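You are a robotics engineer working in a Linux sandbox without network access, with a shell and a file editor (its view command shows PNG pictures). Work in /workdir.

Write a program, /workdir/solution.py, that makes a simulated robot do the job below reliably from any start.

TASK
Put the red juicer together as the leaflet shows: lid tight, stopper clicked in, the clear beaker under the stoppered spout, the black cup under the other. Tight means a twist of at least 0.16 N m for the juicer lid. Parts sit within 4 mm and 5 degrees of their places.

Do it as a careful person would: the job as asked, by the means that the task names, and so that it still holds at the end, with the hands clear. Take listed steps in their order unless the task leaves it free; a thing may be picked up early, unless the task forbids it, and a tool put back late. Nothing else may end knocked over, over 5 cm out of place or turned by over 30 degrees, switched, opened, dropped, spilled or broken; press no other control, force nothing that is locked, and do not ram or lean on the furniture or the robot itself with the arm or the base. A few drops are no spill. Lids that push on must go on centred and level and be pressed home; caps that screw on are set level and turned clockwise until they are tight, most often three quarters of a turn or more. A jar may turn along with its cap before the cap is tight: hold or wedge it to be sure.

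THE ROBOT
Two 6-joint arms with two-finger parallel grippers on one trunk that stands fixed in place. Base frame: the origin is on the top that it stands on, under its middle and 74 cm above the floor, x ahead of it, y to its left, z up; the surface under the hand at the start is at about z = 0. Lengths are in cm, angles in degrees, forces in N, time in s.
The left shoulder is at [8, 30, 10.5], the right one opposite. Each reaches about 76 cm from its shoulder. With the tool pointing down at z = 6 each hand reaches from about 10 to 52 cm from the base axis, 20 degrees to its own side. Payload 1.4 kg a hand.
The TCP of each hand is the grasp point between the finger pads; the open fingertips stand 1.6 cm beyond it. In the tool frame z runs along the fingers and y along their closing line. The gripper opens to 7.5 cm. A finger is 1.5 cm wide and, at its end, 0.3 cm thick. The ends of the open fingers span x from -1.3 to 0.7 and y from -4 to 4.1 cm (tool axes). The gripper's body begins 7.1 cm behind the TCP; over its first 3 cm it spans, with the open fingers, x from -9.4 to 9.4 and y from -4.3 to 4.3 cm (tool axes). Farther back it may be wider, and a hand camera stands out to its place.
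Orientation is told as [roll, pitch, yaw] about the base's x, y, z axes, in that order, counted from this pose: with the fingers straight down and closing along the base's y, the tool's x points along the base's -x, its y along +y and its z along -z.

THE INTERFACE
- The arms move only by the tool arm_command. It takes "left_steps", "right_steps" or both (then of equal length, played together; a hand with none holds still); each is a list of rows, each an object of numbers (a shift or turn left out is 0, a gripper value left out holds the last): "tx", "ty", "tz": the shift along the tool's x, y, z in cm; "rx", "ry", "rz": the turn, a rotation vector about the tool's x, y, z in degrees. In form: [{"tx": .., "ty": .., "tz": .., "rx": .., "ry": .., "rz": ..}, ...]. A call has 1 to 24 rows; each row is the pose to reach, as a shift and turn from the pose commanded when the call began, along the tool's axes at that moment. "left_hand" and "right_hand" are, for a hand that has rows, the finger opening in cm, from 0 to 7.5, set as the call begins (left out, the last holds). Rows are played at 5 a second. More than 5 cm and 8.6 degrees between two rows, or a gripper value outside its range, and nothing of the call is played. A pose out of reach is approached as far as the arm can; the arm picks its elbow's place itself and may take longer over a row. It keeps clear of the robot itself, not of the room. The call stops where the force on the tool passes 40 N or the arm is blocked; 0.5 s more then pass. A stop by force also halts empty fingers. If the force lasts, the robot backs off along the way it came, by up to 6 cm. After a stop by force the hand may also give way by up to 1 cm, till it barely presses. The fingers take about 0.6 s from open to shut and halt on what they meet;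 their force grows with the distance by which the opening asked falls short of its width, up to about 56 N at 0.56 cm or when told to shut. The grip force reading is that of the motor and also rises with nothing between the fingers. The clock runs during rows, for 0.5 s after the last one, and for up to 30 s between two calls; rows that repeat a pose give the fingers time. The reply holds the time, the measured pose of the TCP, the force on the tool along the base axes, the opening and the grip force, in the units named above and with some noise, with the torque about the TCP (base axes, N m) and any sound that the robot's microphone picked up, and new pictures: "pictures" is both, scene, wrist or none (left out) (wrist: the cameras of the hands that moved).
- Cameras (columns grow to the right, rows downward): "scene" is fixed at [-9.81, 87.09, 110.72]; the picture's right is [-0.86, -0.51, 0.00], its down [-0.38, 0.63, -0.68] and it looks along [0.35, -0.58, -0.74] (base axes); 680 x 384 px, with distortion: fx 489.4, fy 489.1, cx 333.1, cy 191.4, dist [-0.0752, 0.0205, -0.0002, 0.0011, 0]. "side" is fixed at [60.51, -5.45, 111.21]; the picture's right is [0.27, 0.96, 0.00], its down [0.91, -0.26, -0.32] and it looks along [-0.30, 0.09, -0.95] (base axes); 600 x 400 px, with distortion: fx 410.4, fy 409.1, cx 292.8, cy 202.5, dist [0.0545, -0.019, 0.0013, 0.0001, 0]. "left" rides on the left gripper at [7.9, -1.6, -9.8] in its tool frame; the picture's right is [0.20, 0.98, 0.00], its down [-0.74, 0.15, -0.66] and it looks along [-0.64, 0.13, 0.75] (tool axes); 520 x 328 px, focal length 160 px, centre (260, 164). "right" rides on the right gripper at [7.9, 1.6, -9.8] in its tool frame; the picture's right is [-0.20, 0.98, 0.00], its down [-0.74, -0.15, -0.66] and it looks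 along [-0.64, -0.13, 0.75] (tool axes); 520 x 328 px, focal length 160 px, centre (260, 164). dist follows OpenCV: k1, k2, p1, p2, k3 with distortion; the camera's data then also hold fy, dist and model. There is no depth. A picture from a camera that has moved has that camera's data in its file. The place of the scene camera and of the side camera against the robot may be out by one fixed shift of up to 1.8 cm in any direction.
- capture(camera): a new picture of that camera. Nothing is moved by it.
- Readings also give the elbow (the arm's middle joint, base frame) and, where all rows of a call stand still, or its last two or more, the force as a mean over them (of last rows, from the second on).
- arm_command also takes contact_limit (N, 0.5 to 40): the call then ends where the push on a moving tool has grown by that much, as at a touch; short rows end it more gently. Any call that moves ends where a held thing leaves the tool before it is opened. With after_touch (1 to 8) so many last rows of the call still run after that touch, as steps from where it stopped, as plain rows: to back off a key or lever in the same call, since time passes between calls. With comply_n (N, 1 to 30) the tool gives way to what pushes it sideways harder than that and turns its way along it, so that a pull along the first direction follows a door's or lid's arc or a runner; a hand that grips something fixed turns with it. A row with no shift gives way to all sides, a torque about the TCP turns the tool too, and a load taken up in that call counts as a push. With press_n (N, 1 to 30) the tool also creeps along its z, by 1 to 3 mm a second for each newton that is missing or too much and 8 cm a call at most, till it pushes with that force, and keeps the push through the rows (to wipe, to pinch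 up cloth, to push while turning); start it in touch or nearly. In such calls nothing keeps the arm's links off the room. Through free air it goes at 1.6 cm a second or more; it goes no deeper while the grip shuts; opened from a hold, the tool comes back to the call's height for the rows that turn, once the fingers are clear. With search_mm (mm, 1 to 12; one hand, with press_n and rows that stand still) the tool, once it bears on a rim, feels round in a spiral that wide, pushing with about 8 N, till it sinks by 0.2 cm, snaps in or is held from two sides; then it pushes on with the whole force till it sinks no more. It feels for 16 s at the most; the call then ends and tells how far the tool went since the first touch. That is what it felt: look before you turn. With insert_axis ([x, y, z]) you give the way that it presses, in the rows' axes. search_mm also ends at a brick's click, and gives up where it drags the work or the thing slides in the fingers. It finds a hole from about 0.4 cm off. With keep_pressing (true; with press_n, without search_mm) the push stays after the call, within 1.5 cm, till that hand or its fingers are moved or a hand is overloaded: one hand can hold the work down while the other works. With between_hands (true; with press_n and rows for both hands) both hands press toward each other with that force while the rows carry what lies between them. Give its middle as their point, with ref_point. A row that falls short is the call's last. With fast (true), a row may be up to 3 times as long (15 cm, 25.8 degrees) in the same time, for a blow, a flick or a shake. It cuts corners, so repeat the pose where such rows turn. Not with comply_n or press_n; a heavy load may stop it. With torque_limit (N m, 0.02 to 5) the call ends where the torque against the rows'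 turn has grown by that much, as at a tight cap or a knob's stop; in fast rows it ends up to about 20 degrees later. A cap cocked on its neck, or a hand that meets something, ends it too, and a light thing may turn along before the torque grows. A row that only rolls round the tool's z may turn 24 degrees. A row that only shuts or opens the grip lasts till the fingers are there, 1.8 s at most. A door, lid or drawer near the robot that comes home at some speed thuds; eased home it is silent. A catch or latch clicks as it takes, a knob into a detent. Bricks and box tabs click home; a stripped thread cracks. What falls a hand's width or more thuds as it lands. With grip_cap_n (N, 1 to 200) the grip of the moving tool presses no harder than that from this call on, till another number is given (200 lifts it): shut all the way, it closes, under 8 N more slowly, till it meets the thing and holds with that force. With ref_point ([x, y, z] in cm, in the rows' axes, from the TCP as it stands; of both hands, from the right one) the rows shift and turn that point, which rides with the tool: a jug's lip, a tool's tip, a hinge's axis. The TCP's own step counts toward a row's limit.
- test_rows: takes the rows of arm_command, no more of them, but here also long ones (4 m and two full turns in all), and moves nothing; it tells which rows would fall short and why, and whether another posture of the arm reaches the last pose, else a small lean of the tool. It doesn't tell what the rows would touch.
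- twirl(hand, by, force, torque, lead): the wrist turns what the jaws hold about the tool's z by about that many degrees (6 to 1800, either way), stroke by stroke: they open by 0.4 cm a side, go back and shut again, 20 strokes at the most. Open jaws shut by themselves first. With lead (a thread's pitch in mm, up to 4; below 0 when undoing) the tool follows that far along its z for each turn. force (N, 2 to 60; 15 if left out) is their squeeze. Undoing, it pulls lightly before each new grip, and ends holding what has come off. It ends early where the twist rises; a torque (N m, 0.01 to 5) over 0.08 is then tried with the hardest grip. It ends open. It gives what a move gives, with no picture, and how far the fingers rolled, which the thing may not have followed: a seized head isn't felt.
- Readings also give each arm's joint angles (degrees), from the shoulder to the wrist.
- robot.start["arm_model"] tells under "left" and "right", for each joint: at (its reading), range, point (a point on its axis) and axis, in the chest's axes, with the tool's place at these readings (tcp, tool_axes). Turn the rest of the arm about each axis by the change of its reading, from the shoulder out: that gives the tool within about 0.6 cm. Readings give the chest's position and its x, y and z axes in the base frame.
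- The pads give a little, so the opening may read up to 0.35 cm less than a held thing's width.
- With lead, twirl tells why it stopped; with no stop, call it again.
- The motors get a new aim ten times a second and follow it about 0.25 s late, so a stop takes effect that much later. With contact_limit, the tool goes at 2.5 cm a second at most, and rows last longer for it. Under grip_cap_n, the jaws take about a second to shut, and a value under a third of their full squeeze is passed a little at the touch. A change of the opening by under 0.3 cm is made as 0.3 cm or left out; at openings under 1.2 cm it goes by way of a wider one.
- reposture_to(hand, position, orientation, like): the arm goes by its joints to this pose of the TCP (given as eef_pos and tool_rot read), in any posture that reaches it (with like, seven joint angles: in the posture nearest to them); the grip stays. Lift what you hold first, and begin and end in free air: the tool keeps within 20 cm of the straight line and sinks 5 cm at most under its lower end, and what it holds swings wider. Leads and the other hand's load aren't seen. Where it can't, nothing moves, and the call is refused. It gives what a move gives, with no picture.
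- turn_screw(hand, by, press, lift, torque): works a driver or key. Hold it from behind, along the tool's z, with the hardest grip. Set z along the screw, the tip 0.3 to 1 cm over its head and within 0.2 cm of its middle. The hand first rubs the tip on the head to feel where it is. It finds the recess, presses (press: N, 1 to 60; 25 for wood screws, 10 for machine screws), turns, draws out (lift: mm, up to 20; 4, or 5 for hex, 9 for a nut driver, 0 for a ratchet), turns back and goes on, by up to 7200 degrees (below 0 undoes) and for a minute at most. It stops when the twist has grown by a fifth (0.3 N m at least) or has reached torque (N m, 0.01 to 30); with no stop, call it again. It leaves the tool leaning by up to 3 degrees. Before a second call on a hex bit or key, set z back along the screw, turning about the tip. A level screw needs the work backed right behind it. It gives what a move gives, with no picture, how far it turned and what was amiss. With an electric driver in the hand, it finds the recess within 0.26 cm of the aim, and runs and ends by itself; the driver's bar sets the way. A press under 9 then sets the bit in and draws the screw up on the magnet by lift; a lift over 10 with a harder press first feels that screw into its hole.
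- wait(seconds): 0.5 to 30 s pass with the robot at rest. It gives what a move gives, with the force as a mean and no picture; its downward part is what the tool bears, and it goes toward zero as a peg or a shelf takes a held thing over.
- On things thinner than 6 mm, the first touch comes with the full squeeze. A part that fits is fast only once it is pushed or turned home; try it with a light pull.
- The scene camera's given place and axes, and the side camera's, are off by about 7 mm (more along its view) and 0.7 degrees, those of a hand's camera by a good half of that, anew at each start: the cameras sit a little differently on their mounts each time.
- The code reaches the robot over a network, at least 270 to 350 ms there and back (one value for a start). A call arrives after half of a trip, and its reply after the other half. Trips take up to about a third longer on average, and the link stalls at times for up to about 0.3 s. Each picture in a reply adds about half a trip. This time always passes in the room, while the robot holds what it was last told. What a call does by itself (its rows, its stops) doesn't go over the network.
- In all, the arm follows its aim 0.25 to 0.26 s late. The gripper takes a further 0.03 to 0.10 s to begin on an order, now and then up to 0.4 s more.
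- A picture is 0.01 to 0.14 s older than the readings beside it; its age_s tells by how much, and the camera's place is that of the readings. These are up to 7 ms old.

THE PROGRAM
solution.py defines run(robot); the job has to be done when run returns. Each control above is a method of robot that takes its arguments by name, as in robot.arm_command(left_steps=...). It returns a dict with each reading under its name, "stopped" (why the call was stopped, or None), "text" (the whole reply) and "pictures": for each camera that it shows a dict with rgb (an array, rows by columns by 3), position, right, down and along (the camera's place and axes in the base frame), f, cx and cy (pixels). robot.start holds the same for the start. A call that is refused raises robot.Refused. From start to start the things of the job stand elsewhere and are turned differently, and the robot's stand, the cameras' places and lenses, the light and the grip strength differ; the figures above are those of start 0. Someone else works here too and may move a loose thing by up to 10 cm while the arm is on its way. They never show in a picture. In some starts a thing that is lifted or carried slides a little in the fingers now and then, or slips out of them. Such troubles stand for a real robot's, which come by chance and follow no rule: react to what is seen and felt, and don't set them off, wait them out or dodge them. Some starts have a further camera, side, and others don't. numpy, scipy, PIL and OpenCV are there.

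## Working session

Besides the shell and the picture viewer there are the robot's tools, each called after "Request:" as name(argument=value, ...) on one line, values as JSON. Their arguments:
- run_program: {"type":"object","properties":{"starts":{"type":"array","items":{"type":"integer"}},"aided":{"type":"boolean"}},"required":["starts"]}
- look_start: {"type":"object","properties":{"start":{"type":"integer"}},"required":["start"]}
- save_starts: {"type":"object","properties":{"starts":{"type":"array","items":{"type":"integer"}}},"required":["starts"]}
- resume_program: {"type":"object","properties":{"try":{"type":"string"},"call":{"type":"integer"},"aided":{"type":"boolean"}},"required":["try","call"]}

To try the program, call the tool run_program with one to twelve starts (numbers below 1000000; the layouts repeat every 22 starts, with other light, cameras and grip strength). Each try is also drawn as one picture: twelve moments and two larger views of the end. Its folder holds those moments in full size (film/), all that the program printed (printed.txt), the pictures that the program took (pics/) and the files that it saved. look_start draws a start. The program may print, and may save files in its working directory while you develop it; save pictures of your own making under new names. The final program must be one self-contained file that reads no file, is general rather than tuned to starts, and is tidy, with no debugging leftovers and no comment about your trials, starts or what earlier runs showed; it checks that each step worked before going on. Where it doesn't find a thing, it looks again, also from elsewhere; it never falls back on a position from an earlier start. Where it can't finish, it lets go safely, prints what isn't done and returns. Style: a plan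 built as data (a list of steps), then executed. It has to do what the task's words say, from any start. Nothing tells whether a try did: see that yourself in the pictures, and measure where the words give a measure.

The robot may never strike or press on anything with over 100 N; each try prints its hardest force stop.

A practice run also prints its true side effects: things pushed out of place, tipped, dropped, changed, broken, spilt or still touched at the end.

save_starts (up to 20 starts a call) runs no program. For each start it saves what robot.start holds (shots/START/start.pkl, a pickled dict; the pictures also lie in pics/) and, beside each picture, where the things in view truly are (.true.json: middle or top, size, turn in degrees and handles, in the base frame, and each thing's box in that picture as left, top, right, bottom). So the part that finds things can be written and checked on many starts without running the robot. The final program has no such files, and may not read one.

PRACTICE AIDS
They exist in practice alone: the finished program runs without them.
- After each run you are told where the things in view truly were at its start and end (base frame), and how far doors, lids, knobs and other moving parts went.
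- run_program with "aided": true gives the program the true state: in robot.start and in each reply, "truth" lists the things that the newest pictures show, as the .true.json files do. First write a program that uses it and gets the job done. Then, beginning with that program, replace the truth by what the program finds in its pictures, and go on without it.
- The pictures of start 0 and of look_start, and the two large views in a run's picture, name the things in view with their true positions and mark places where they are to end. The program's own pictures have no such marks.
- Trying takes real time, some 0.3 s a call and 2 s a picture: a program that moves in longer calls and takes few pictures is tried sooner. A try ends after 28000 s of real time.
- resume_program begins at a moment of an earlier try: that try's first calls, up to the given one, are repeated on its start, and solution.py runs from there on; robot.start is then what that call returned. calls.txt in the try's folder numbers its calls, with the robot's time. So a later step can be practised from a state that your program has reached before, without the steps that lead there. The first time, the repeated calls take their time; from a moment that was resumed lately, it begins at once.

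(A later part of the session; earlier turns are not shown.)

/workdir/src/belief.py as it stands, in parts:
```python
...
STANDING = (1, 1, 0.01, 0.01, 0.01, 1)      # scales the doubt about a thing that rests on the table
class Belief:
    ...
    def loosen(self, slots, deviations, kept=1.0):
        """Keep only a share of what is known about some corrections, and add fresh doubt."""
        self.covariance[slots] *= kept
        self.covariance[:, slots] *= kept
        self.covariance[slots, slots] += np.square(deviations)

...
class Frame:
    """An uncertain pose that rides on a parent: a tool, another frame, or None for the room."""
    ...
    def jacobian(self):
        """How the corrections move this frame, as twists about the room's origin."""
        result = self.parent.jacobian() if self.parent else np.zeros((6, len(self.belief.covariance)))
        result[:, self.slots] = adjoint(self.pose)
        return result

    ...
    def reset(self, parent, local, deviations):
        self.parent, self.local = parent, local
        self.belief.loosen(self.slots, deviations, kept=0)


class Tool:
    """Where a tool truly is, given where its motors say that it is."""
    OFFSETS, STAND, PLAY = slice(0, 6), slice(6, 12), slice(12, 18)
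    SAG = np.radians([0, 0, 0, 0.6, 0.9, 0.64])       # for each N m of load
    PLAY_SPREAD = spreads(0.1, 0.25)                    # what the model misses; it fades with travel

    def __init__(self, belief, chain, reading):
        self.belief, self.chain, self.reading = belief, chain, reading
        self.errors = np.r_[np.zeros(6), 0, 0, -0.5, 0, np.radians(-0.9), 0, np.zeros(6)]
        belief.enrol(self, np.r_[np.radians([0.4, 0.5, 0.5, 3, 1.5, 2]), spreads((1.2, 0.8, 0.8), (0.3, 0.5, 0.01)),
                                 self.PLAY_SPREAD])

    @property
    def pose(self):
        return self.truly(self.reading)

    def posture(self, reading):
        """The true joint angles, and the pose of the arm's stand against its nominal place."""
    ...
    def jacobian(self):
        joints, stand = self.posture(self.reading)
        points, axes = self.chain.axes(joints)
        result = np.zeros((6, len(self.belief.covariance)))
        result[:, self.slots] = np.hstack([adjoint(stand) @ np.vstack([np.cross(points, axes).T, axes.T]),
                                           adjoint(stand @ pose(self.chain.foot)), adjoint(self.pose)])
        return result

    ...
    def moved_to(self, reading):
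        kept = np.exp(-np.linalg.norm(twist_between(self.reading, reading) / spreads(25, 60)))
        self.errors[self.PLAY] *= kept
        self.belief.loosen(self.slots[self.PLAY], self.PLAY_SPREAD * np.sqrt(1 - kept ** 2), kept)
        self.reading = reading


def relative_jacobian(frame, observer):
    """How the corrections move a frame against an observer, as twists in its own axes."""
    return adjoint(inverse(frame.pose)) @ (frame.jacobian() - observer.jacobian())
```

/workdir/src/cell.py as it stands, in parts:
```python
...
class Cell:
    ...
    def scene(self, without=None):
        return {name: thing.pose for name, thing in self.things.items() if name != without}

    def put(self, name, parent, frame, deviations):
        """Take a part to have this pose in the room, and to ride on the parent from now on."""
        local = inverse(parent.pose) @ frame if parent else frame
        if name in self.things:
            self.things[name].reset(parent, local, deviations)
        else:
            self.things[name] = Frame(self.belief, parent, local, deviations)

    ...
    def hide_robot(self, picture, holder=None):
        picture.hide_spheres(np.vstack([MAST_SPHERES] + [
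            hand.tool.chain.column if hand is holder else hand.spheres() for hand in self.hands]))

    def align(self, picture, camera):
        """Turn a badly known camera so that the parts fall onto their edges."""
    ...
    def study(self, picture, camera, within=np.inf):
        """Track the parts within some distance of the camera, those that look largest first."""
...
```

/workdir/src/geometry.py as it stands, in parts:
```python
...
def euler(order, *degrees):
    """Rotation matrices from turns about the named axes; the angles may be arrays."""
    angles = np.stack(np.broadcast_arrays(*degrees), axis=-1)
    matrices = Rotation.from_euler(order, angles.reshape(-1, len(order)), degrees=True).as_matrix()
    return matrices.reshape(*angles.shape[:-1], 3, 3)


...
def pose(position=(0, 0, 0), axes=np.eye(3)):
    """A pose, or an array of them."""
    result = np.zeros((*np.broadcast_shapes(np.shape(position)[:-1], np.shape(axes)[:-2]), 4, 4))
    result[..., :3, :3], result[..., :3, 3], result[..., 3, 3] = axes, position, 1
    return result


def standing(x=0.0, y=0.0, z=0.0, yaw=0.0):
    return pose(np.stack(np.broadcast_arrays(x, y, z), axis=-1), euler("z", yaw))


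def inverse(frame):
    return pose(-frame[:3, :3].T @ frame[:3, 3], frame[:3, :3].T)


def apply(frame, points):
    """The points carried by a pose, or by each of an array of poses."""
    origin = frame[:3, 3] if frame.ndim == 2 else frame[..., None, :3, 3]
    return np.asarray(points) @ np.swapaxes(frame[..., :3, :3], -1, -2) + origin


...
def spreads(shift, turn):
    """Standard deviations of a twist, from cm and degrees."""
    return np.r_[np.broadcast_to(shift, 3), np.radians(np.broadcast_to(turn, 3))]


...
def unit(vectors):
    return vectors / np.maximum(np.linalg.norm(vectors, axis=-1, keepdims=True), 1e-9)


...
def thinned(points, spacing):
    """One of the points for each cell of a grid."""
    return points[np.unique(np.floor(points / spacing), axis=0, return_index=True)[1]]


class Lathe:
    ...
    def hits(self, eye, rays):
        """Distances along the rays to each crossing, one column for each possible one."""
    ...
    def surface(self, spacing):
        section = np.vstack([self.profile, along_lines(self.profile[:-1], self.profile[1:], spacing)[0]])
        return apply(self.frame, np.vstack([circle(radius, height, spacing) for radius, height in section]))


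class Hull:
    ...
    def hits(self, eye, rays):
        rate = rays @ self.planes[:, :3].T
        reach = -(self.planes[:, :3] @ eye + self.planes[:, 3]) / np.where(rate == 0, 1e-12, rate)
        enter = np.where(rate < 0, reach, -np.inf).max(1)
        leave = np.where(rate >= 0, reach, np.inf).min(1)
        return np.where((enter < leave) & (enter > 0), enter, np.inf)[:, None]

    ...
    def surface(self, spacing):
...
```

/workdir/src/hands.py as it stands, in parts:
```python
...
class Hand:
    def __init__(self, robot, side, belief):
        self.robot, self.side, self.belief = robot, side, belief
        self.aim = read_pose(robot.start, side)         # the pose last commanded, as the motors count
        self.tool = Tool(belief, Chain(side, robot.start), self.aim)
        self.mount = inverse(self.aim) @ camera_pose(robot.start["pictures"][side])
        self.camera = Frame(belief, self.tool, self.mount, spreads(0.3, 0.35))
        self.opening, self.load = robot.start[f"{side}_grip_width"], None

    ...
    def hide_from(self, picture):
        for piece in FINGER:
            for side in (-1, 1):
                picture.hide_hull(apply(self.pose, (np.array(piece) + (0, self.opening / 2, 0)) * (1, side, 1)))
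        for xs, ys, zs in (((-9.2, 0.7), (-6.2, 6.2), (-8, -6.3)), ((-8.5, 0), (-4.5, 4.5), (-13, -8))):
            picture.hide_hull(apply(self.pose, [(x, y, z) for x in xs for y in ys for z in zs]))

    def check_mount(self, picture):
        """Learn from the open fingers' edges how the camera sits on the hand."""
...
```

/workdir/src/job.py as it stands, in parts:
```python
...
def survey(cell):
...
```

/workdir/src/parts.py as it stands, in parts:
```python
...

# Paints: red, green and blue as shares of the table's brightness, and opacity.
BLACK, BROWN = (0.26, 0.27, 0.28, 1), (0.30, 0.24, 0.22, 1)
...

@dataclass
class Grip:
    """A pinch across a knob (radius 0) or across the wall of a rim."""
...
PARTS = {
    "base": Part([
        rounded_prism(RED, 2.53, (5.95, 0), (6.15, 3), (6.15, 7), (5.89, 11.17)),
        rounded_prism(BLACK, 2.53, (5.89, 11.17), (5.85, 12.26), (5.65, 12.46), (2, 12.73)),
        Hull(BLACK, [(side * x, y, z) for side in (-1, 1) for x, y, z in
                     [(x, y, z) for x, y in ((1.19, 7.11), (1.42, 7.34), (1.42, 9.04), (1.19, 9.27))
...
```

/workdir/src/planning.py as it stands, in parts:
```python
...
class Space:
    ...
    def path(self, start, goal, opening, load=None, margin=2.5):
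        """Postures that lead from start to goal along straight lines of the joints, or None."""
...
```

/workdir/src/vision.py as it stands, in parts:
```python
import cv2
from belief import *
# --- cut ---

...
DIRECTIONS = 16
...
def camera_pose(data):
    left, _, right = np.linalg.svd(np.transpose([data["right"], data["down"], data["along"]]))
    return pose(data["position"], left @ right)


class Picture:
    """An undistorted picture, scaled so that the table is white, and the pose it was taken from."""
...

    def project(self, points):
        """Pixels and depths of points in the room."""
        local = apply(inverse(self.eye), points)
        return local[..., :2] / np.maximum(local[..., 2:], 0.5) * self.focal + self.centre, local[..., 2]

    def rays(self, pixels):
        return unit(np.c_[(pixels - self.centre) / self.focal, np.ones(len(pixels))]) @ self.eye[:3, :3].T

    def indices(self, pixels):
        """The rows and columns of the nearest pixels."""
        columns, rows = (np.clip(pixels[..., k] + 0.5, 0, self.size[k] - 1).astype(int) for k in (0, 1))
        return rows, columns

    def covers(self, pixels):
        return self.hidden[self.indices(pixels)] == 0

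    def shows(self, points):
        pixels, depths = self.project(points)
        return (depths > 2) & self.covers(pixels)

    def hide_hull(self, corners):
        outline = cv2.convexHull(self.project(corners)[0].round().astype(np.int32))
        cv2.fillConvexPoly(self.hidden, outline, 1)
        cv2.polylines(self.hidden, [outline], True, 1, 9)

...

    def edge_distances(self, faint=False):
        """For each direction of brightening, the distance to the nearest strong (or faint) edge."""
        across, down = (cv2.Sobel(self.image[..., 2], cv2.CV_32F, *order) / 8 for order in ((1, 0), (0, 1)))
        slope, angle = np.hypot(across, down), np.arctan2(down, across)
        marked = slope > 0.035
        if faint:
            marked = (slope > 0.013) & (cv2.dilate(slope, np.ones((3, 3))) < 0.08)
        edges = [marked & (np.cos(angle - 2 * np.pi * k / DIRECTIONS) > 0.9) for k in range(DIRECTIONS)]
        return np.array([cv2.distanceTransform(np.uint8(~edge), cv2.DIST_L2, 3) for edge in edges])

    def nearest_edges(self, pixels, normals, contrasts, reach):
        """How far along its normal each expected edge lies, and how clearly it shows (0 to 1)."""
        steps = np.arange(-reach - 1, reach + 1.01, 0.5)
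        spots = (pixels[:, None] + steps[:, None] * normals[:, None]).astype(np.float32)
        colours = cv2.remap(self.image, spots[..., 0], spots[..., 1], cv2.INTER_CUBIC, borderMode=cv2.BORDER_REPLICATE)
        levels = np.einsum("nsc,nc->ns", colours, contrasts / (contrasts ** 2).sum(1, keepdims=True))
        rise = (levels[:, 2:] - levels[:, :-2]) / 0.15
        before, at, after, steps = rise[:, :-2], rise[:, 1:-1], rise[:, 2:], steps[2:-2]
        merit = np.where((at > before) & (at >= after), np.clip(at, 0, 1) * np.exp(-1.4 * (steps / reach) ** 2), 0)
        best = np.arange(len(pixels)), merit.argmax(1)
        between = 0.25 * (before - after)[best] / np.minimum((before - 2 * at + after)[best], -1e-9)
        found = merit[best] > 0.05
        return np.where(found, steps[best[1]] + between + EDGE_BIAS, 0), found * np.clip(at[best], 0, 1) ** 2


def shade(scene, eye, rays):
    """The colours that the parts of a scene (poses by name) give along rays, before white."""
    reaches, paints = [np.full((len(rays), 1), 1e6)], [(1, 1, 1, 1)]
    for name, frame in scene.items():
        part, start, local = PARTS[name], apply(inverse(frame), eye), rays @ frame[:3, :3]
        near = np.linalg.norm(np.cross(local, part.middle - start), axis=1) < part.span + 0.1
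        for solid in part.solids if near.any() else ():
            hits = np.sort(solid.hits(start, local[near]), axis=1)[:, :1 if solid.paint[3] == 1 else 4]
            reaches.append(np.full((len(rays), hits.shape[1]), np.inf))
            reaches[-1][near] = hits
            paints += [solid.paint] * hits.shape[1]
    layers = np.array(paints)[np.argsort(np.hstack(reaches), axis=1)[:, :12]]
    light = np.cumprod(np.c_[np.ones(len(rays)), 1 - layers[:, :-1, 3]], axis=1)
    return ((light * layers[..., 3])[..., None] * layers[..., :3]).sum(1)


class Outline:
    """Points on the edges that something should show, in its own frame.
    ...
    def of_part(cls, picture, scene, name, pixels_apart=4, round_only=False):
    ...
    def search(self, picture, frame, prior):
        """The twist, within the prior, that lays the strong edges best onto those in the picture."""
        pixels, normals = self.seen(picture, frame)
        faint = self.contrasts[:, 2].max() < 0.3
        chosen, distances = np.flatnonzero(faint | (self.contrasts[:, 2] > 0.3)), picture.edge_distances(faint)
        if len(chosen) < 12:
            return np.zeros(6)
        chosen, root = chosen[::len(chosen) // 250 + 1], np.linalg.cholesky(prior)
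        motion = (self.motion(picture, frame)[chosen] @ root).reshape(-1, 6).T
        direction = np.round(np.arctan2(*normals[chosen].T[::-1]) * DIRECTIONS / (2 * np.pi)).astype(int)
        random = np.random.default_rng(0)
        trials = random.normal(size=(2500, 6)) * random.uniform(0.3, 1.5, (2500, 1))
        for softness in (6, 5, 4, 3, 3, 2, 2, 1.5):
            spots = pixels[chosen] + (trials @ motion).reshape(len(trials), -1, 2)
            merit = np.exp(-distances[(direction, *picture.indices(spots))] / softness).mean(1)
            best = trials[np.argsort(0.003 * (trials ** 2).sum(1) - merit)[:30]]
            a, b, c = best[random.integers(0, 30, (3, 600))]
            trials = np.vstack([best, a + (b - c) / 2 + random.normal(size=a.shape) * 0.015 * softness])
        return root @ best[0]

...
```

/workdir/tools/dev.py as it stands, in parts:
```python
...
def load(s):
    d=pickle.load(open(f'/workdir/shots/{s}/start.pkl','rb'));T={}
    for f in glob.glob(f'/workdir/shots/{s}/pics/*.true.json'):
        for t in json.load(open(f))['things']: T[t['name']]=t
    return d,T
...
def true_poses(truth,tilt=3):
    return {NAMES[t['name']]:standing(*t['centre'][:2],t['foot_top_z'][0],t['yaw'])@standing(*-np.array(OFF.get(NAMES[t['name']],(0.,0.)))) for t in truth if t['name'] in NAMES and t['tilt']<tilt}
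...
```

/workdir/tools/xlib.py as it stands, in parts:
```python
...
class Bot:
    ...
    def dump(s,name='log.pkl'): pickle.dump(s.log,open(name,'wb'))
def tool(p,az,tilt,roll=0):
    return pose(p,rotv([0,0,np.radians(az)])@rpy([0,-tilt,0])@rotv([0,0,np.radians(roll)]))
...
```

View /workdir/view/a.png

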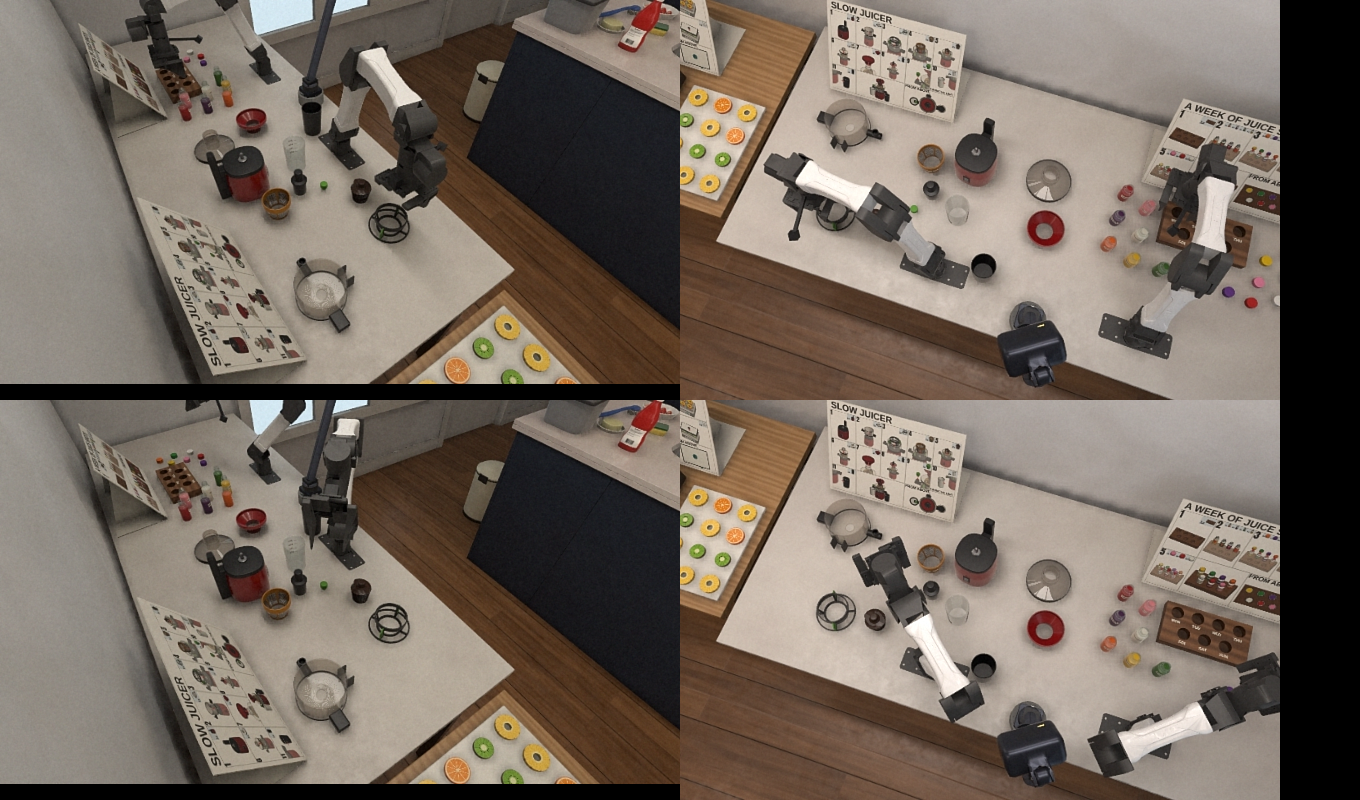

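View /workdir/view/b.png

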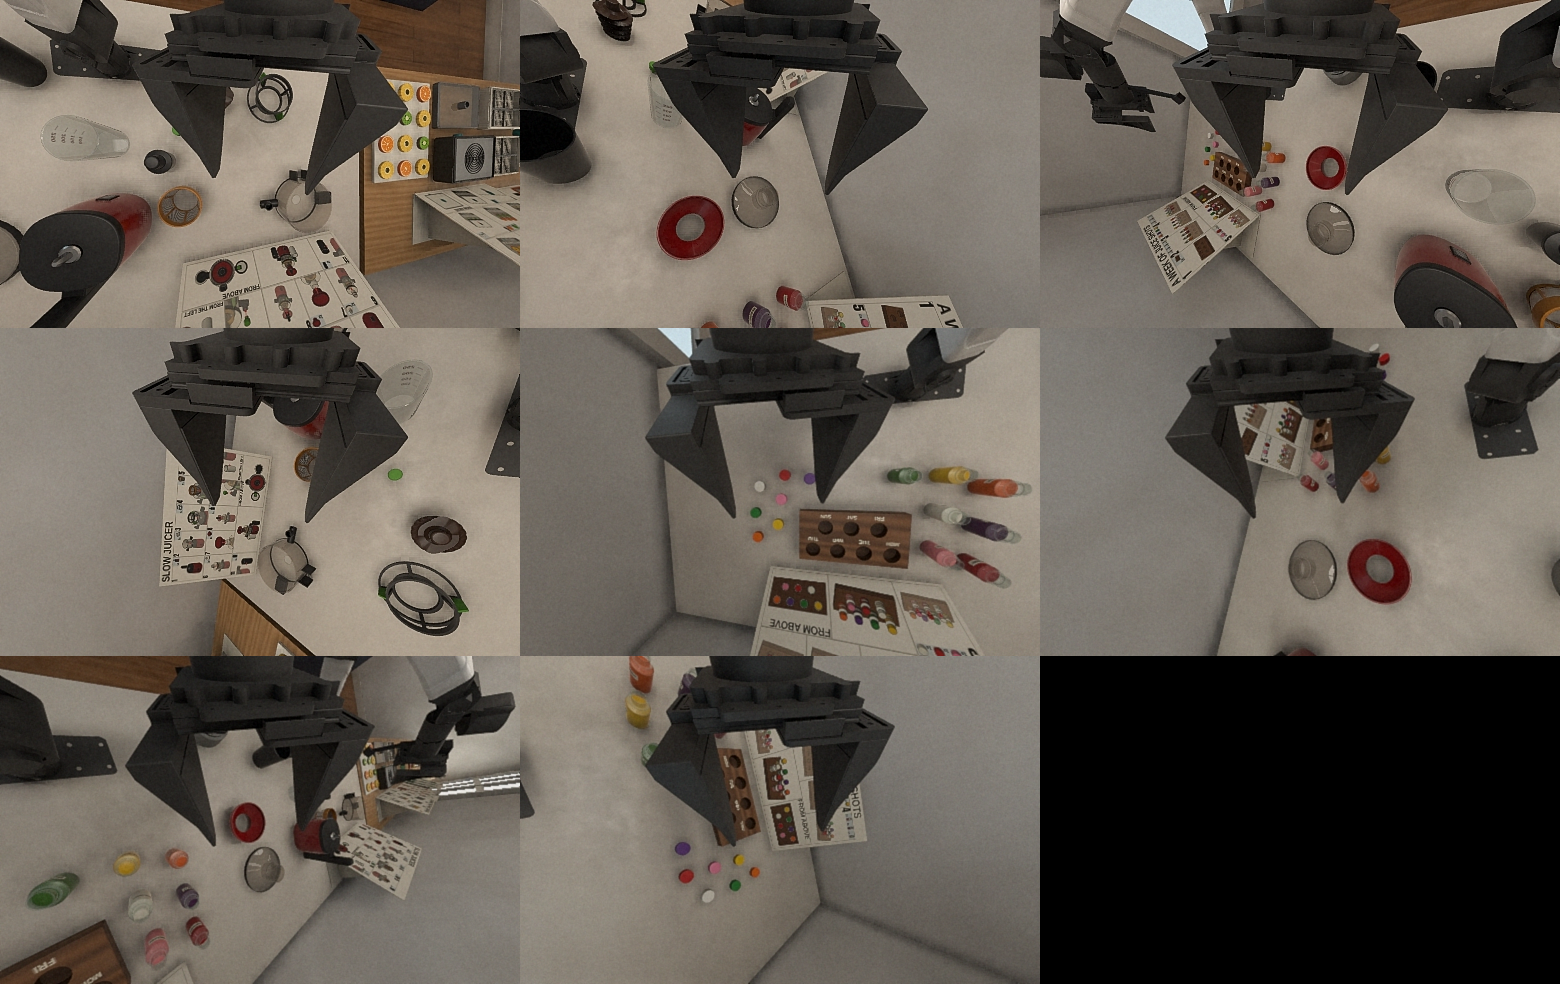

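```bash
cd /workdir; python - <<'E'
import re
s=open('src/belief.py').read()
s=s.replace('''        self.belief.loosen(self.slots, deviations, kept=0)

''','''        self.belief.loosen(self.slots, deviations, kept=0)

    def ride_on(self, parent):
        """Change the parent, keeping the pose and all that is known about it."""
        rows, covariance = relative_jacobian(self, parent), self.belief.covariance
        self.parent, self.local = parent, inverse(parent.pose) @ self.pose if parent else self.pose
        covariance[self.slots] = rows @ covariance
        covariance[:, self.slots] = covariance @ rows.T

    def frozen(self):
        """A frame that stays where this one is now, and shares its doubt."""
        twin = Frame(self.belief, self, np.eye(4), np.zeros(6))
        twin.ride_on(None)
        return twin

    def doubt(self, observer=None):
        """The covariance of this frame's twist against an observer, or against the room."""
        return self.belief.doubt(relative_jacobian(self, observer))

''',1)
s=s.replace('''(frame.jacobian() - observer.jacobian())''','''(frame.jacobian() - (observer.jacobian() if observer else 0))''')
open('src/belief.py','w').write(s)
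E
cat > tools/ds.py <<'E'
from dev import *
from cell import *
SETS=sorted(glob.glob('/workdir/runs/*/survey.pkl'),key=lambda f:int(f.split('start')[1].split('/')[0]))
class R: pass
def truth_of(D):
    T={}
    for s in [D['start']]+D['shots']:
        for t in s['truth']: T[t['name']]=t
    return T
def raw(f,side=True):
    """cell without things, and views (picture, camera) as the program would have them"""
    D=pickle.load(open(f,'rb'));r=R();r.start=D['start'];c=Cell(r);T=truth_of(D);V=[]
    fixed={n:Frame(c.belief,None,camera_pose(r.start['pictures'][n]),spreads(1.2,.7)) for n in ('scene','side')[:1+side]}
    for n,cam in fixed.items():
        p=Picture(r.start['pictures'][n],cam.pose);c.hide_robot(p);p.name=n+'0';V.append((p,cam))
    for s in D['shots']:
        for h in c.hands: h.tool.moved_to(s['reading'][h.side]);h.opening=s['opening'][h.side]
        h=next((h for h in c.hands if h.side==s['cam']),None)
        if not h and s['cam'] not in fixed: continue
        cam=h.camera if h else fixed[s['cam']]
        p=Picture(s['data'],cam.pose);p.name=s['cam']
        if h: h.hide_from(p);h.check_mount(p);cam=cam.frozen()
        c.hide_robot(p,h);V.append((p,cam))
    return c,T,V
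def calibrated(f):
    k='/tmp/cal_%s.pkl'%f.split('/')[-2]
    if os.path.exists(k): return pickle.load(open(k,'rb'))
    c,T,V=raw(f);P=true_poses(T.values())
    for n,F in P.items(): c.put(n,None,F,spreads(.05,.5)*STANDING)
    for p,cam in V: c.align(p,cam);p.ag=c.study(p,cam)
    for p,cam in V: p.eye=cam.pose
    pickle.dump((c,T,V),open(k,'wb'));return c,T,V
E
cat > /tmp/c1.py <<'E'
from ds import *
S={}
for f in SETS:
    c,T,V=calibrated(f);sc=c.scene()
    D=pickle.load(open(f,'rb'));T0={t['name']:t for t in D['start']['truth']}
    print(f.split('/')[-2],[n for n in T0 if np.abs(np.subtract(T0[n]['centre'],T[n]['centre'])).max()>.3],[round(float(np.degrees(np.sqrt(np.trace(cam.doubt()[3:,3:])))),1) for p,cam in V])
    for p,cam in V:
        for n,a in p.ag.items():
            if a<.55: continue
            pts=apply(sc[n],PARTS[n].skin);pts=pts[p.shows(pts)];px=p.project(pts)[0]
            if len(px)<5: continue
            r=p.rays(px);pr=shade({n:sc[n]},p.eye[:3,3],r);ok=np.abs(pr-shade(sc,p.eye[:3,3],r)).max(1)<.01
            for d in ((1.5,0),(-1.5,0),(0,1.5),(0,-1.5)): ok&=np.abs(shade({n:sc[n]},p.eye[:3,3],p.rays(px+d))-pr).max(1)<.02
            for q,o in zip(pr[ok],p.image[p.indices(px[ok])]): S.setdefault((n,tuple(q.round(2))),[]).append(o)
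for (n,q),o in sorted(S.items()):
    o=np.array(o)
    if len(o)>25:
        ch=o/o.mean(1,keepdims=True)
        print(n,np.array(q),len(o),'med',np.median(o,0),'lum',np.percentile(o.mean(1),[10,90]),'chroma',np.median(ch,0),'sd',ch.std(0))
E
time tools/py /tmp/c1.py
```

```text
019_start1 [] [0.2, 0.2, 0.2, 0.2, 0.3, 0.2, 0.2, 0.3, 0.3, 0.3, 0.2, 0.4]
019_start2 [] [0.2, 0.3, 0.2, 0.3, 0.3, 0.2, 0.2, 0.3, 0.3, 0.2, 0.2, 0.5]
019_start3 [] [0.2, 0.2, 0.2, 0.2, 0.2, 0.2, 0.2, 0.3, 0.6, 0.3, 0.2, 0.7]
019_start5 [] [0.2, 0.2, 0.2, 0.2, 0.3, 0.2, 0.2, 0.5, 0.3, 0.2, 0.2, 0.3]
019_start7 [] [0.2, 0.2, 0.2, 0.2, 0.2, 0.3, 0.3, 0.2, 1.1, 0.5, 0.3, 0.8]
019_start10 [] [0.2, 0.3, 0.2, 0.3, 0.3, 0.2, 0.2, 0.4, 0.4, 0.3, 0.2, 0.6]
019_start12 [] [0.2, 0.2, 0.2, 0.2, 0.3, 0.2, 0.2, 0.3, 0.3, 0.3, 0.2, 0.5]
019_start13 [] [0.2, 0.2, 0.2, 0.2, 0.2, 0.3, 0.3, 0.2, 0.5, 0.3, 0.2, 0.7]
019_start15 [] [0.2, 0.3, 0.2, 0.3, 0.3, 0.3, 0.2, 0.5, 0.3, 0.2, 0.2, 0.3]
019_start16 [] [0.2, 0.3, 0.2, 0.3, 0.2, 0.2, 0.2, 0.3, 0.4, 0.3, 0.3, 0.7]
019_start18 [] [0.1, 0.2, 0.1, 0.2, 0.3, 0.2, 0.2, 0.5, 0.3, 0.2, 0.2, 0.4]
019_start21 [] [0.2, 0.2, 0.2, 0.2, 0.3, 0.2, 0.2, 0.3, 0.4, 0.3, 0.2, 0.7]
auger [0.3  0.24 0.22] 4207 med [0.33 0.27 0.24] lum [0.14 0.47] chroma [1.14 0.97 0.89] sd [0.09 0.02 0.08]
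base [0.26 0.27 0.28] 27598 med [0.24 0.25 0.25] lum [0.18 0.34] chroma [0.98 0.99 1.02] sd [0.04 0.02 0.04]
base [0.58 0.13 0.14] 10207 med [0.53 0.28 0.27] lum [0.28 0.51] chroma [1.44 0.79 0.77] sd [0.2 0.1 0.1]
base [0.7  0.72 0.75] 595 med [0.45 0.47 0.48] lum [0.3  0.69] chroma [0.97 1.   1.03] sd [0.02 0.01 0.02]
beaker [0.87 0.89 0.89] 2998 med [0.78 0.8  0.79] lum [0.73 0.86] chroma [0.99 1.01 1.  ] sd [0.01 0.01 0.01]
beaker [0.92 0.94 0.94] 2847 med [0.84 0.85 0.85] lum [0.77 0.92] chroma [0.99 1.01 1.  ] sd [0.01 0.   0.01]
cup [0.26 0.27 0.28] 8150 med [0.21 0.2  0.2 ] lum [0.03 0.34] chroma [1.02 1.   0.98] sd [0.12 0.07 0.12]
drum [0.26 0.27 0.28] 1535 med [0.25 0.25 0.25] lum [0.15 0.34] chroma [1.01 1.   1.  ] sd [0.04 0.02 0.05]
drum [0.32 0.33 0.33] 57 med [0.32 0.31 0.3 ] lum [0.25 0.35] chroma [1.03 1.   0.97] sd [0.02 0.01 0.02]
drum [0.37 0.38 0.38] 607 med [0.38 0.37 0.36] lum [0.3  0.46] chroma [1.02 1.   0.98] sd [0.02 0.01 0.02]
drum [0.86 0.86 0.85] 55 med [0.7  0.67 0.62] lum [0.58 0.72] chroma [1.05 1.   0.94] sd [0.01 0.   0.01]
drum [0.92 0.92 0.91] 5594 med [0.7  0.67 0.64] lum [0.59 0.79] chroma [1.04 1.   0.96] sd [0.01 0.01 0.01]
hopper [0.58 0.13 0.14] 5237 med [0.54 0.16 0.16] lum [0.2  0.39] chroma [1.86 0.57 0.57] sd [0.34 0.17 0.17]
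lid [0.37 0.38 0.38] 31 med [0.44 0.43 0.43] lum [0.36 0.47] chroma [1.01 0.99 0.99] sd [0.01 0.01 0.01]
lid [0.84 0.83 0.82] 64 med [0.5  0.47 0.44] lum [0.43 0.52] chroma [1.05 1.   0.94] sd [0.01 0.01 0.01]
lid [0.89 0.88 0.88] 293 med [0.55 0.52 0.49] lum [0.48 0.57] chroma [1.05 1.   0.95] sd [0.01 0.01 0.01]
lid [0.92 0.92 0.91] 150 med [0.66 0.64 0.61] lum [0.59 0.68] chroma [1.04 1.   0.95] sd [0.01 0.   0.01]
lid [0.96 0.96 0.95] 4289 med [0.68 0.65 0.63] lum [0.58 0.75] chroma [1.03 1.   0.97] sd [0.01 0.   0.01]
pusher [0.26 0.27 0.28] 3342 med [0.27 0.27 0.27] lum [0.18 0.4 ] chroma [1. 1. 1.] sd [0.03 0.01 0.03]
stopper [0.42 0.7  0.26] 202 med [0.48 0.75 0.35] lum [0.32 0.59] chroma [0.91 1.43 0.66] sd [0.02 0.06 0.05]
strainer [0.75 0.75 0.75] 1261 med [0.48 0.44 0.41] lum [0.29 0.54] chroma [1.08 0.99 0.92] sd [0.09 0.01 0.09]
strainer [0.8  0.5  0.17] 1025 med [0.58 0.42 0.24] lum [0.28 0.52] chroma [1.41 1.01 0.58] sd [0.12 0.02 0.14]
wiper [0.26 0.27 0.28] 2145 med [0.29 0.28 0.27] lum [0.18 0.44] chroma [1.02 1.   0.97] sd [0.03 0.03 0.04]
wiper [0.42 0.7  0.26] 53 med [0.25 0.37 0.16] lum [0.22 0.37] chroma [0.95 1.43 0.63] sd [0.03 0.11 0.09]
real	0m50.612s
user	0m48.606s
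sys	0m1.764s
```

```bash
cd /workdir; python - <<'E'
s=open('src/parts.py').read()
a=s.index('# Paints: red');b=s.index('@dataclass\nclass Grip')
s=s[:a]+'''
@dataclass(frozen=True)
class Paint:
    """Red, green and blue as shares of the table's brightness, and how widely they vary."""
    colour: tuple
    shading: float          # in the logarithm of the brightness
    tinge: float            # in each colour's share of the brightness
    opacity: float = 1.0


BLACK, BROWN = Paint((0.25, 0.25, 0.25), 0.7, 0.1), Paint((0.31, 0.26, 0.23), 0.6, 0.1)
RED, ORANGE = Paint((0.55, 0.19, 0.19), 0.45, 0.42), Paint((0.62, 0.44, 0.24), 0.4, 0.22)
GREEN, STEEL = Paint((0.45, 0.7, 0.31), 0.45, 0.15), Paint((0.62, 0.64, 0.66), 0.6, 0.06)
MESH = Paint((0.5, 0.46, 0.43), 0.35, 0.12)
SMOKE, FROST = Paint((0.69, 0.66, 0.635), 0.17, 0.028, 0.14), Paint((0.8, 0.82, 0.81), 0.12, 0.022, 0.36)


'''+s[b:]
open('src/parts.py','w').write(s)
s=open('src/vision.py').read()
s=s.replace('''[:, :1 if solid.paint[3] == 1 else 4]''','''[:, :1 if solid.paint.opacity == 1 else 4]''').replace('''paints += [solid.paint] * hits.shape[1]''','''paints += [(*solid.paint.colour, solid.paint.opacity)] * hits.shape[1]''')
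a=s.index('    def edge_distances');b=s.index('    def nearest_edges')
s=s[:a]+'''    @cached_property
    def edge_distances(self):
        """Quarter pixels to the nearest strong and faint edge, for each direction of brightening."""
        across, down = (cv2.Sobel(self.image[..., 2], cv2.CV_32F, *order) / 8 for order in ((1, 0), (0, 1)))
        slope, angle = np.hypot(across, down), np.arctan2(down, across)
        kinds = slope > 0.035, (slope > 0.013) & (cv2.dilate(slope, np.ones((3, 3))) < 0.08)
        ways = [np.cos(angle - np.float32(2 * np.pi * k / DIRECTIONS)) > 0.9 for k in range(DIRECTIONS)]
        return np.array([[cv2.convertScaleAbs(cv2.distanceTransform(np.uint8(~(kind & way)), cv2.DIST_L2, 3).clip(0, 63), alpha=4)
                          for way in ways] for kind in kinds])

    def off_edge(self, pixels, normals, faint):
        """How many pixels each expected edge lies from the nearest one of its kind and direction."""
        ways = np.round(np.arctan2(normals[..., 1], normals[..., 0]) * (DIRECTIONS / (2 * np.pi))).astype(int)
        return self.edge_distances[(np.int_(faint), ways, *self.indices(pixels))] * np.float32(0.25)

'''+s[b:]
s=s.replace('''        chosen, distances = np.flatnonzero(faint | (self.contrasts[:, 2] > 0.3)), picture.edge_distances(faint)
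''','''        chosen = np.flatnonzero(faint | (self.contrasts[:, 2] > 0.3))
''').replace('''        direction = np.round(np.arctan2(*normals[chosen].T[::-1]) * DIRECTIONS / (2 * np.pi)).astype(int)
''','').replace('''np.exp(-distances[(direction, *picture.indices(spots))] / softness)''','''np.exp(-picture.off_edge(spots, normals[chosen], faint) / softness)''')
s=s.replace('import cv2\n','import cv2\nfrom functools import cached_property\n')
open('src/vision.py','w').write(s)
E
cat > src/finding.py <<'E'
from scipy.ndimage import maximum_filter
from vision import *
# --- cut ---

# ----------------------------------------------------------------------------------------
# Searching the whole table for a part.
# ----------------------------------------------------------------------------------------

PITCH = 0.6
GRID = np.stack(np.meshgrid(np.arange(0, 66, PITCH), np.arange(-88, 88, PITCH), 0, indexing="ij"), axis=-1)[:, :, 0]
WITHIN_REACH = np.hypot(GRID[..., 0] - 8, np.abs(GRID[..., 1]) - 30) < 63


def resemblance(colours, paints):
    """How well colours match paints, from 0 to 1."""
    expected, shading, tinge = (np.float32([getattr(paint, field) for paint in paints])
                                for field in ("colour", "shading", "tinge"))
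    seen, known = (np.maximum(values @ np.float32([1, 1, 1]) / 3, 0.08)[..., None] for values in (colours, expected))
    hues = (colours - seen) / seen - (expected - known) / known
    return np.exp(-0.5 * ((np.log(seen / known)[..., 0] / shading) ** 2 + np.square(hues).sum(-1) / (2 * tinge ** 2)))


@dataclass
class Template:
    """How a part's round pieces look from its +x side, in an order that lets the first few points stand for all."""
    edges: np.ndarray
    tangents: np.ndarray
    faint: np.ndarray
    patches: np.ndarray
    paints: list

    def match(self, picture, frames, scales, count):
        """For each pose: how much it looks like the part, and which share of the part can be seen."""
        edges, patches = self.edges[:count], self.patches[:count // 2]
        pixels = picture.project(np.vstack([edges, edges + 0.05 * self.tangents[:count], patches]), frames)[0]
        pixels, ahead, spots = np.split(pixels, [len(edges), 2 * len(edges)], axis=1)
        misses = picture.off_edge(pixels, (ahead - pixels)[..., ::-1] * np.float32([-1, 1]), self.faint[:count])
        hues = resemblance(picture.image[picture.indices(spots)], self.paints[:count // 2])
        shown, bare = picture.covers(pixels), picture.covers(spots)
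        outline = (np.exp(-misses / (0.8 + 0.3 * scales[:, None])) * shown).sum(1) / (shown.sum(1) + count / 24)
        return outline * np.sqrt((hues * bare).sum(1) / (bare.sum(1) + count / 48)), shown.mean(1)


def scattered(points, count):
    """Indices of points, each as far as can be from those before it."""
    chosen, room = [0], np.inf
    while len(chosen) < min(count, len(points)):
        room = np.minimum(room, np.linalg.norm(points - points[chosen[-1]], axis=1))
        chosen.append(room.argmax())
    return np.array(chosen)


@cache
def template(name, elevation):
    axes = euler("y", -elevation) @ np.array([(0, 0, -1), (1, 0, 0), (0, -1, 0)])
    blank = dict(rgb=np.full((200, 200, 3), 200), f=350, cx=100, cy=100)
    picture, scene = Picture(blank, pose(PARTS[name].middle - 55 * axes[:, 2], axes)), {name: np.eye(4)}
    outline = Outline.of_part(picture, scene, name, 1.5, round_only=True)
    rims = picture.project(outline.points)[0]
    faint = outline.contrasts[:, 2] < 0.2
    edges = np.flatnonzero(~faint | (faint.mean() > 0.9))
    edges = edges[scattered(rims[edges], 48)]
    patches, paints = zip(*((point, solid.paint) for solid in PARTS[name].solids if solid.round
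                            for point in thinned(solid.surface(0.3), 0.4)))
    pixels = picture.project(patches)[0]
    colours = shade(scene, picture.eye[:3, 3], picture.rays(pixels))
    own = np.array([np.abs(colour - paint.colour).max() < 0.05 if paint.opacity == 1 else colour.min() > 0.7
                    for colour, paint in zip(colours, paints)])
    depth = cKDTree(rims).query(pixels)[0] * own
    inside = np.flatnonzero(depth > min(4, np.percentile(depth[own], 70)))
    inside = inside[scattered(pixels[inside], 24)]
    return Template(outline.points[edges], outline.tangents[edges], faint[edges],
                    np.array(patches)[inside], [paints[index] for index in inside])


def evidence(picture, name):
    """For each place on the grid, how much it looks like the part, and how well it can be seen."""
    likeness, weights = np.zeros((2, *WITHIN_REACH.shape))
    toward = picture.eye[:3, 3] - GRID - PARTS[name].middle
    scales = picture.focal / np.linalg.norm(toward, axis=-1)
    elevations = 10 * np.round(np.degrees(np.arcsin(unit(toward)[..., 2])) / 10)
    pixels, depths = picture.project(GRID + PARTS[name].middle)
    open_places = WITHIN_REACH & (depths > 8) & (pixels > 0).all(-1) & (pixels < picture.size).all(-1) & (elevations > 10)
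    for count in (10, 48):
        for elevation in np.unique(elevations[open_places]):
            group = open_places & (elevations == elevation)
            frames = standing(*GRID[group].T, np.degrees(np.arctan2(toward[group, 1], toward[group, 0])))
            likeness[group], weights[group] = template(name, elevation).match(picture, frames, scales[group], count)
        open_places &= likeness > max(0.08, np.percentile(likeness, 96))
        likeness[~open_places] = 0
    return likeness, weights ** 2 * np.minimum(scales / 4, 1.3)
E
python - <<'E'
s=open('/workdir/src/vision.py').read()
s=s.replace('''    def project(self, points):
        """Pixels and depths of points in the room."""
        local = apply(inverse(self.eye), points)
        return local[..., :2] / np.maximum(local[..., 2:], 0.5) * self.focal + self.centre, local[..., 2]
''','''    def project(self, points, frames=np.eye(4)):
        """Pixels and depths of points in the room, or in one or more frames."""
        local = apply(inverse(self.eye) @ frames, points)
        return local[..., :2] / np.maximum(local[..., 2:], 0.5) * self.focal + self.centre, local[..., 2]
''')
s=s.replace('''    def edge_distances''','''    def edge_distances''')
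s=s.replace('''    @cached_property
''','''    def without(self, scene):
        """The same picture with the parts of a scene hidden."""
        rest = copy.copy(self)
        rest.hidden, rest.edge_distances = self.hidden.copy(), self.edge_distances
        for name, frame in scene.items():
            if self.project(PARTS[name].skin, frame)[1].min() > 2:
                for solid in PARTS[name].solids:
                    rest.hide_hull(apply(frame, solid.corners), 3)
        return rest

    @cached_property
''')
s=s.replace('''    def hide_hull(self, corners):''','''    def hide_hull(self, corners, border=9):''').replace('''[outline], True, 1, 9)''','''[outline], True, 1, border)''')
open('/workdir/src/vision.py','w').write(s)
E
cat > /tmp/d4.py <<'E'
from ds import *
ORDER='base hopper cup pusher auger wiper strainer drum lid beaker stopper'.split()
S={n:[] for n in ORDER};S1={n:[] for n in ORDER};t=0
for f in SETS[:int(sys.argv[1])]:
    c,T,V=calibrated(f);sc=c.scene();t0=time.process_time()
    for i,n in enumerate(ORDER):
        E=np.array([evidence(p.without({k:sc[k] for k in ORDER[:i]}),n) for p,_ in V]);d=np.linalg.norm(GRID-sc[n][:3,3],axis=-1)
        for s,sel in((S,[True]*len(V)),(S1,['side' not in p.name for p,_ in V])):
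            e=E[sel];m=(e[:,0]*e[:,1]).sum(0)/(e[:,1].sum(0)+.5);s[n].append('%2.0f/%2.0f'%(100*m[d<1].max(),100*m[d>2.5].max()))
    t+=time.process_time()-t0
print(t/len(S['base']))
for s in S,S1:
  for n in ORDER: print('%8s'%n,' '.join(s[n]))
E
rm /tmp/cal_*; time tools/py /tmp/d4.py 12
```

```text
11.842452289416665
    base 63/22 61/29 63/26 64/23 54/21 58/26 60/18 61/22 60/24 60/27 58/27 58/24
  hopper 69/23 66/21 73/22 61/22 73/22 70/26 67/26 65/21 62/21 68/26 61/24 66/23
     cup 50/28 63/31 59/28 56/30 44/28 62/30 62/28 57/30 61/29 60/32 60/35 55/34
  pusher 79/33 79/34 75/35 73/34 75/35 74/43 78/38 75/32 75/37 80/34 70/39 75/34
   auger 71/26 69/25 68/25 57/30 53/31 61/26 59/28 58/27 58/28 73/29 59/33 55/24
   wiper 56/20 50/20 59/20 64/19 61/22 56/24 58/19 67/23 59/19 55/22 57/20 60/24
strainer 65/20 60/21 43/22 64/20 66/18 60/19 60/22 64/20 70/16 59/22 61/19 61/19
    drum 43/36 38/37 38/42 50/38 47/34 42/35 45/38 42/35 45/32 42/33 48/36 46/37
     lid 61/14 63/17 61/17 60/15 60/16 61/15 61/17 61/17 53/12 56/16 56/17 65/18
  beaker 56/20 50/15 35/18 37/15 45/26 46/20 51/21 45/22 43/24 46/20 53/20 50/18
 stopper 68/35 72/34 70/24 78/33 65/34 76/36 76/35 75/29 66/36 69/34 74/34 77/28
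    base 63/20 58/27 56/26 63/23 48/20 54/27 55/15 59/21 57/21 54/28 56/26 53/24
  hopper 61/23 59/21 70/22 53/22 70/22 65/27 56/25 60/22 60/21 57/26 49/23 60/24
     cup 46/24 62/27 58/28 57/30 24/26 66/30 59/27 55/30 62/26 59/30 56/32 50/34
  pusher 76/31 78/34 70/31 69/34 71/33 69/40 77/31 69/32 69/32 77/33 64/33 71/28
   auger 65/25 64/25 63/25 55/28 47/27 58/27 51/28 49/27 55/27 71/27 52/32 48/24
   wiper 56/21 39/18 52/18 65/19 58/23 56/24 56/21 63/24 55/20 54/22 57/18 63/26
strainer 63/21 60/21 44/23 59/20 60/18 53/19 53/24 57/20 67/17 53/23 58/18 61/20
    drum 38/33 35/34 33/41 47/37 45/35 41/33 45/37 44/36 46/29 40/32 49/36 48/35
     lid 58/16 62/16 59/20 60/17 60/18 59/15 58/17 61/17 50/13 55/18 56/16 66/18
  beaker 55/15 44/14 27/17 43/19 35/20 32/21 53/22 43/22 48/17 38/18 47/21 48/22
 stopper 68/31 69/28 66/24 78/33 65/34 74/35 70/33 72/32 58/36 64/32 72/33 74/30
real	3m7.282s
user	3m5.014s
sys	0m2.192s
```

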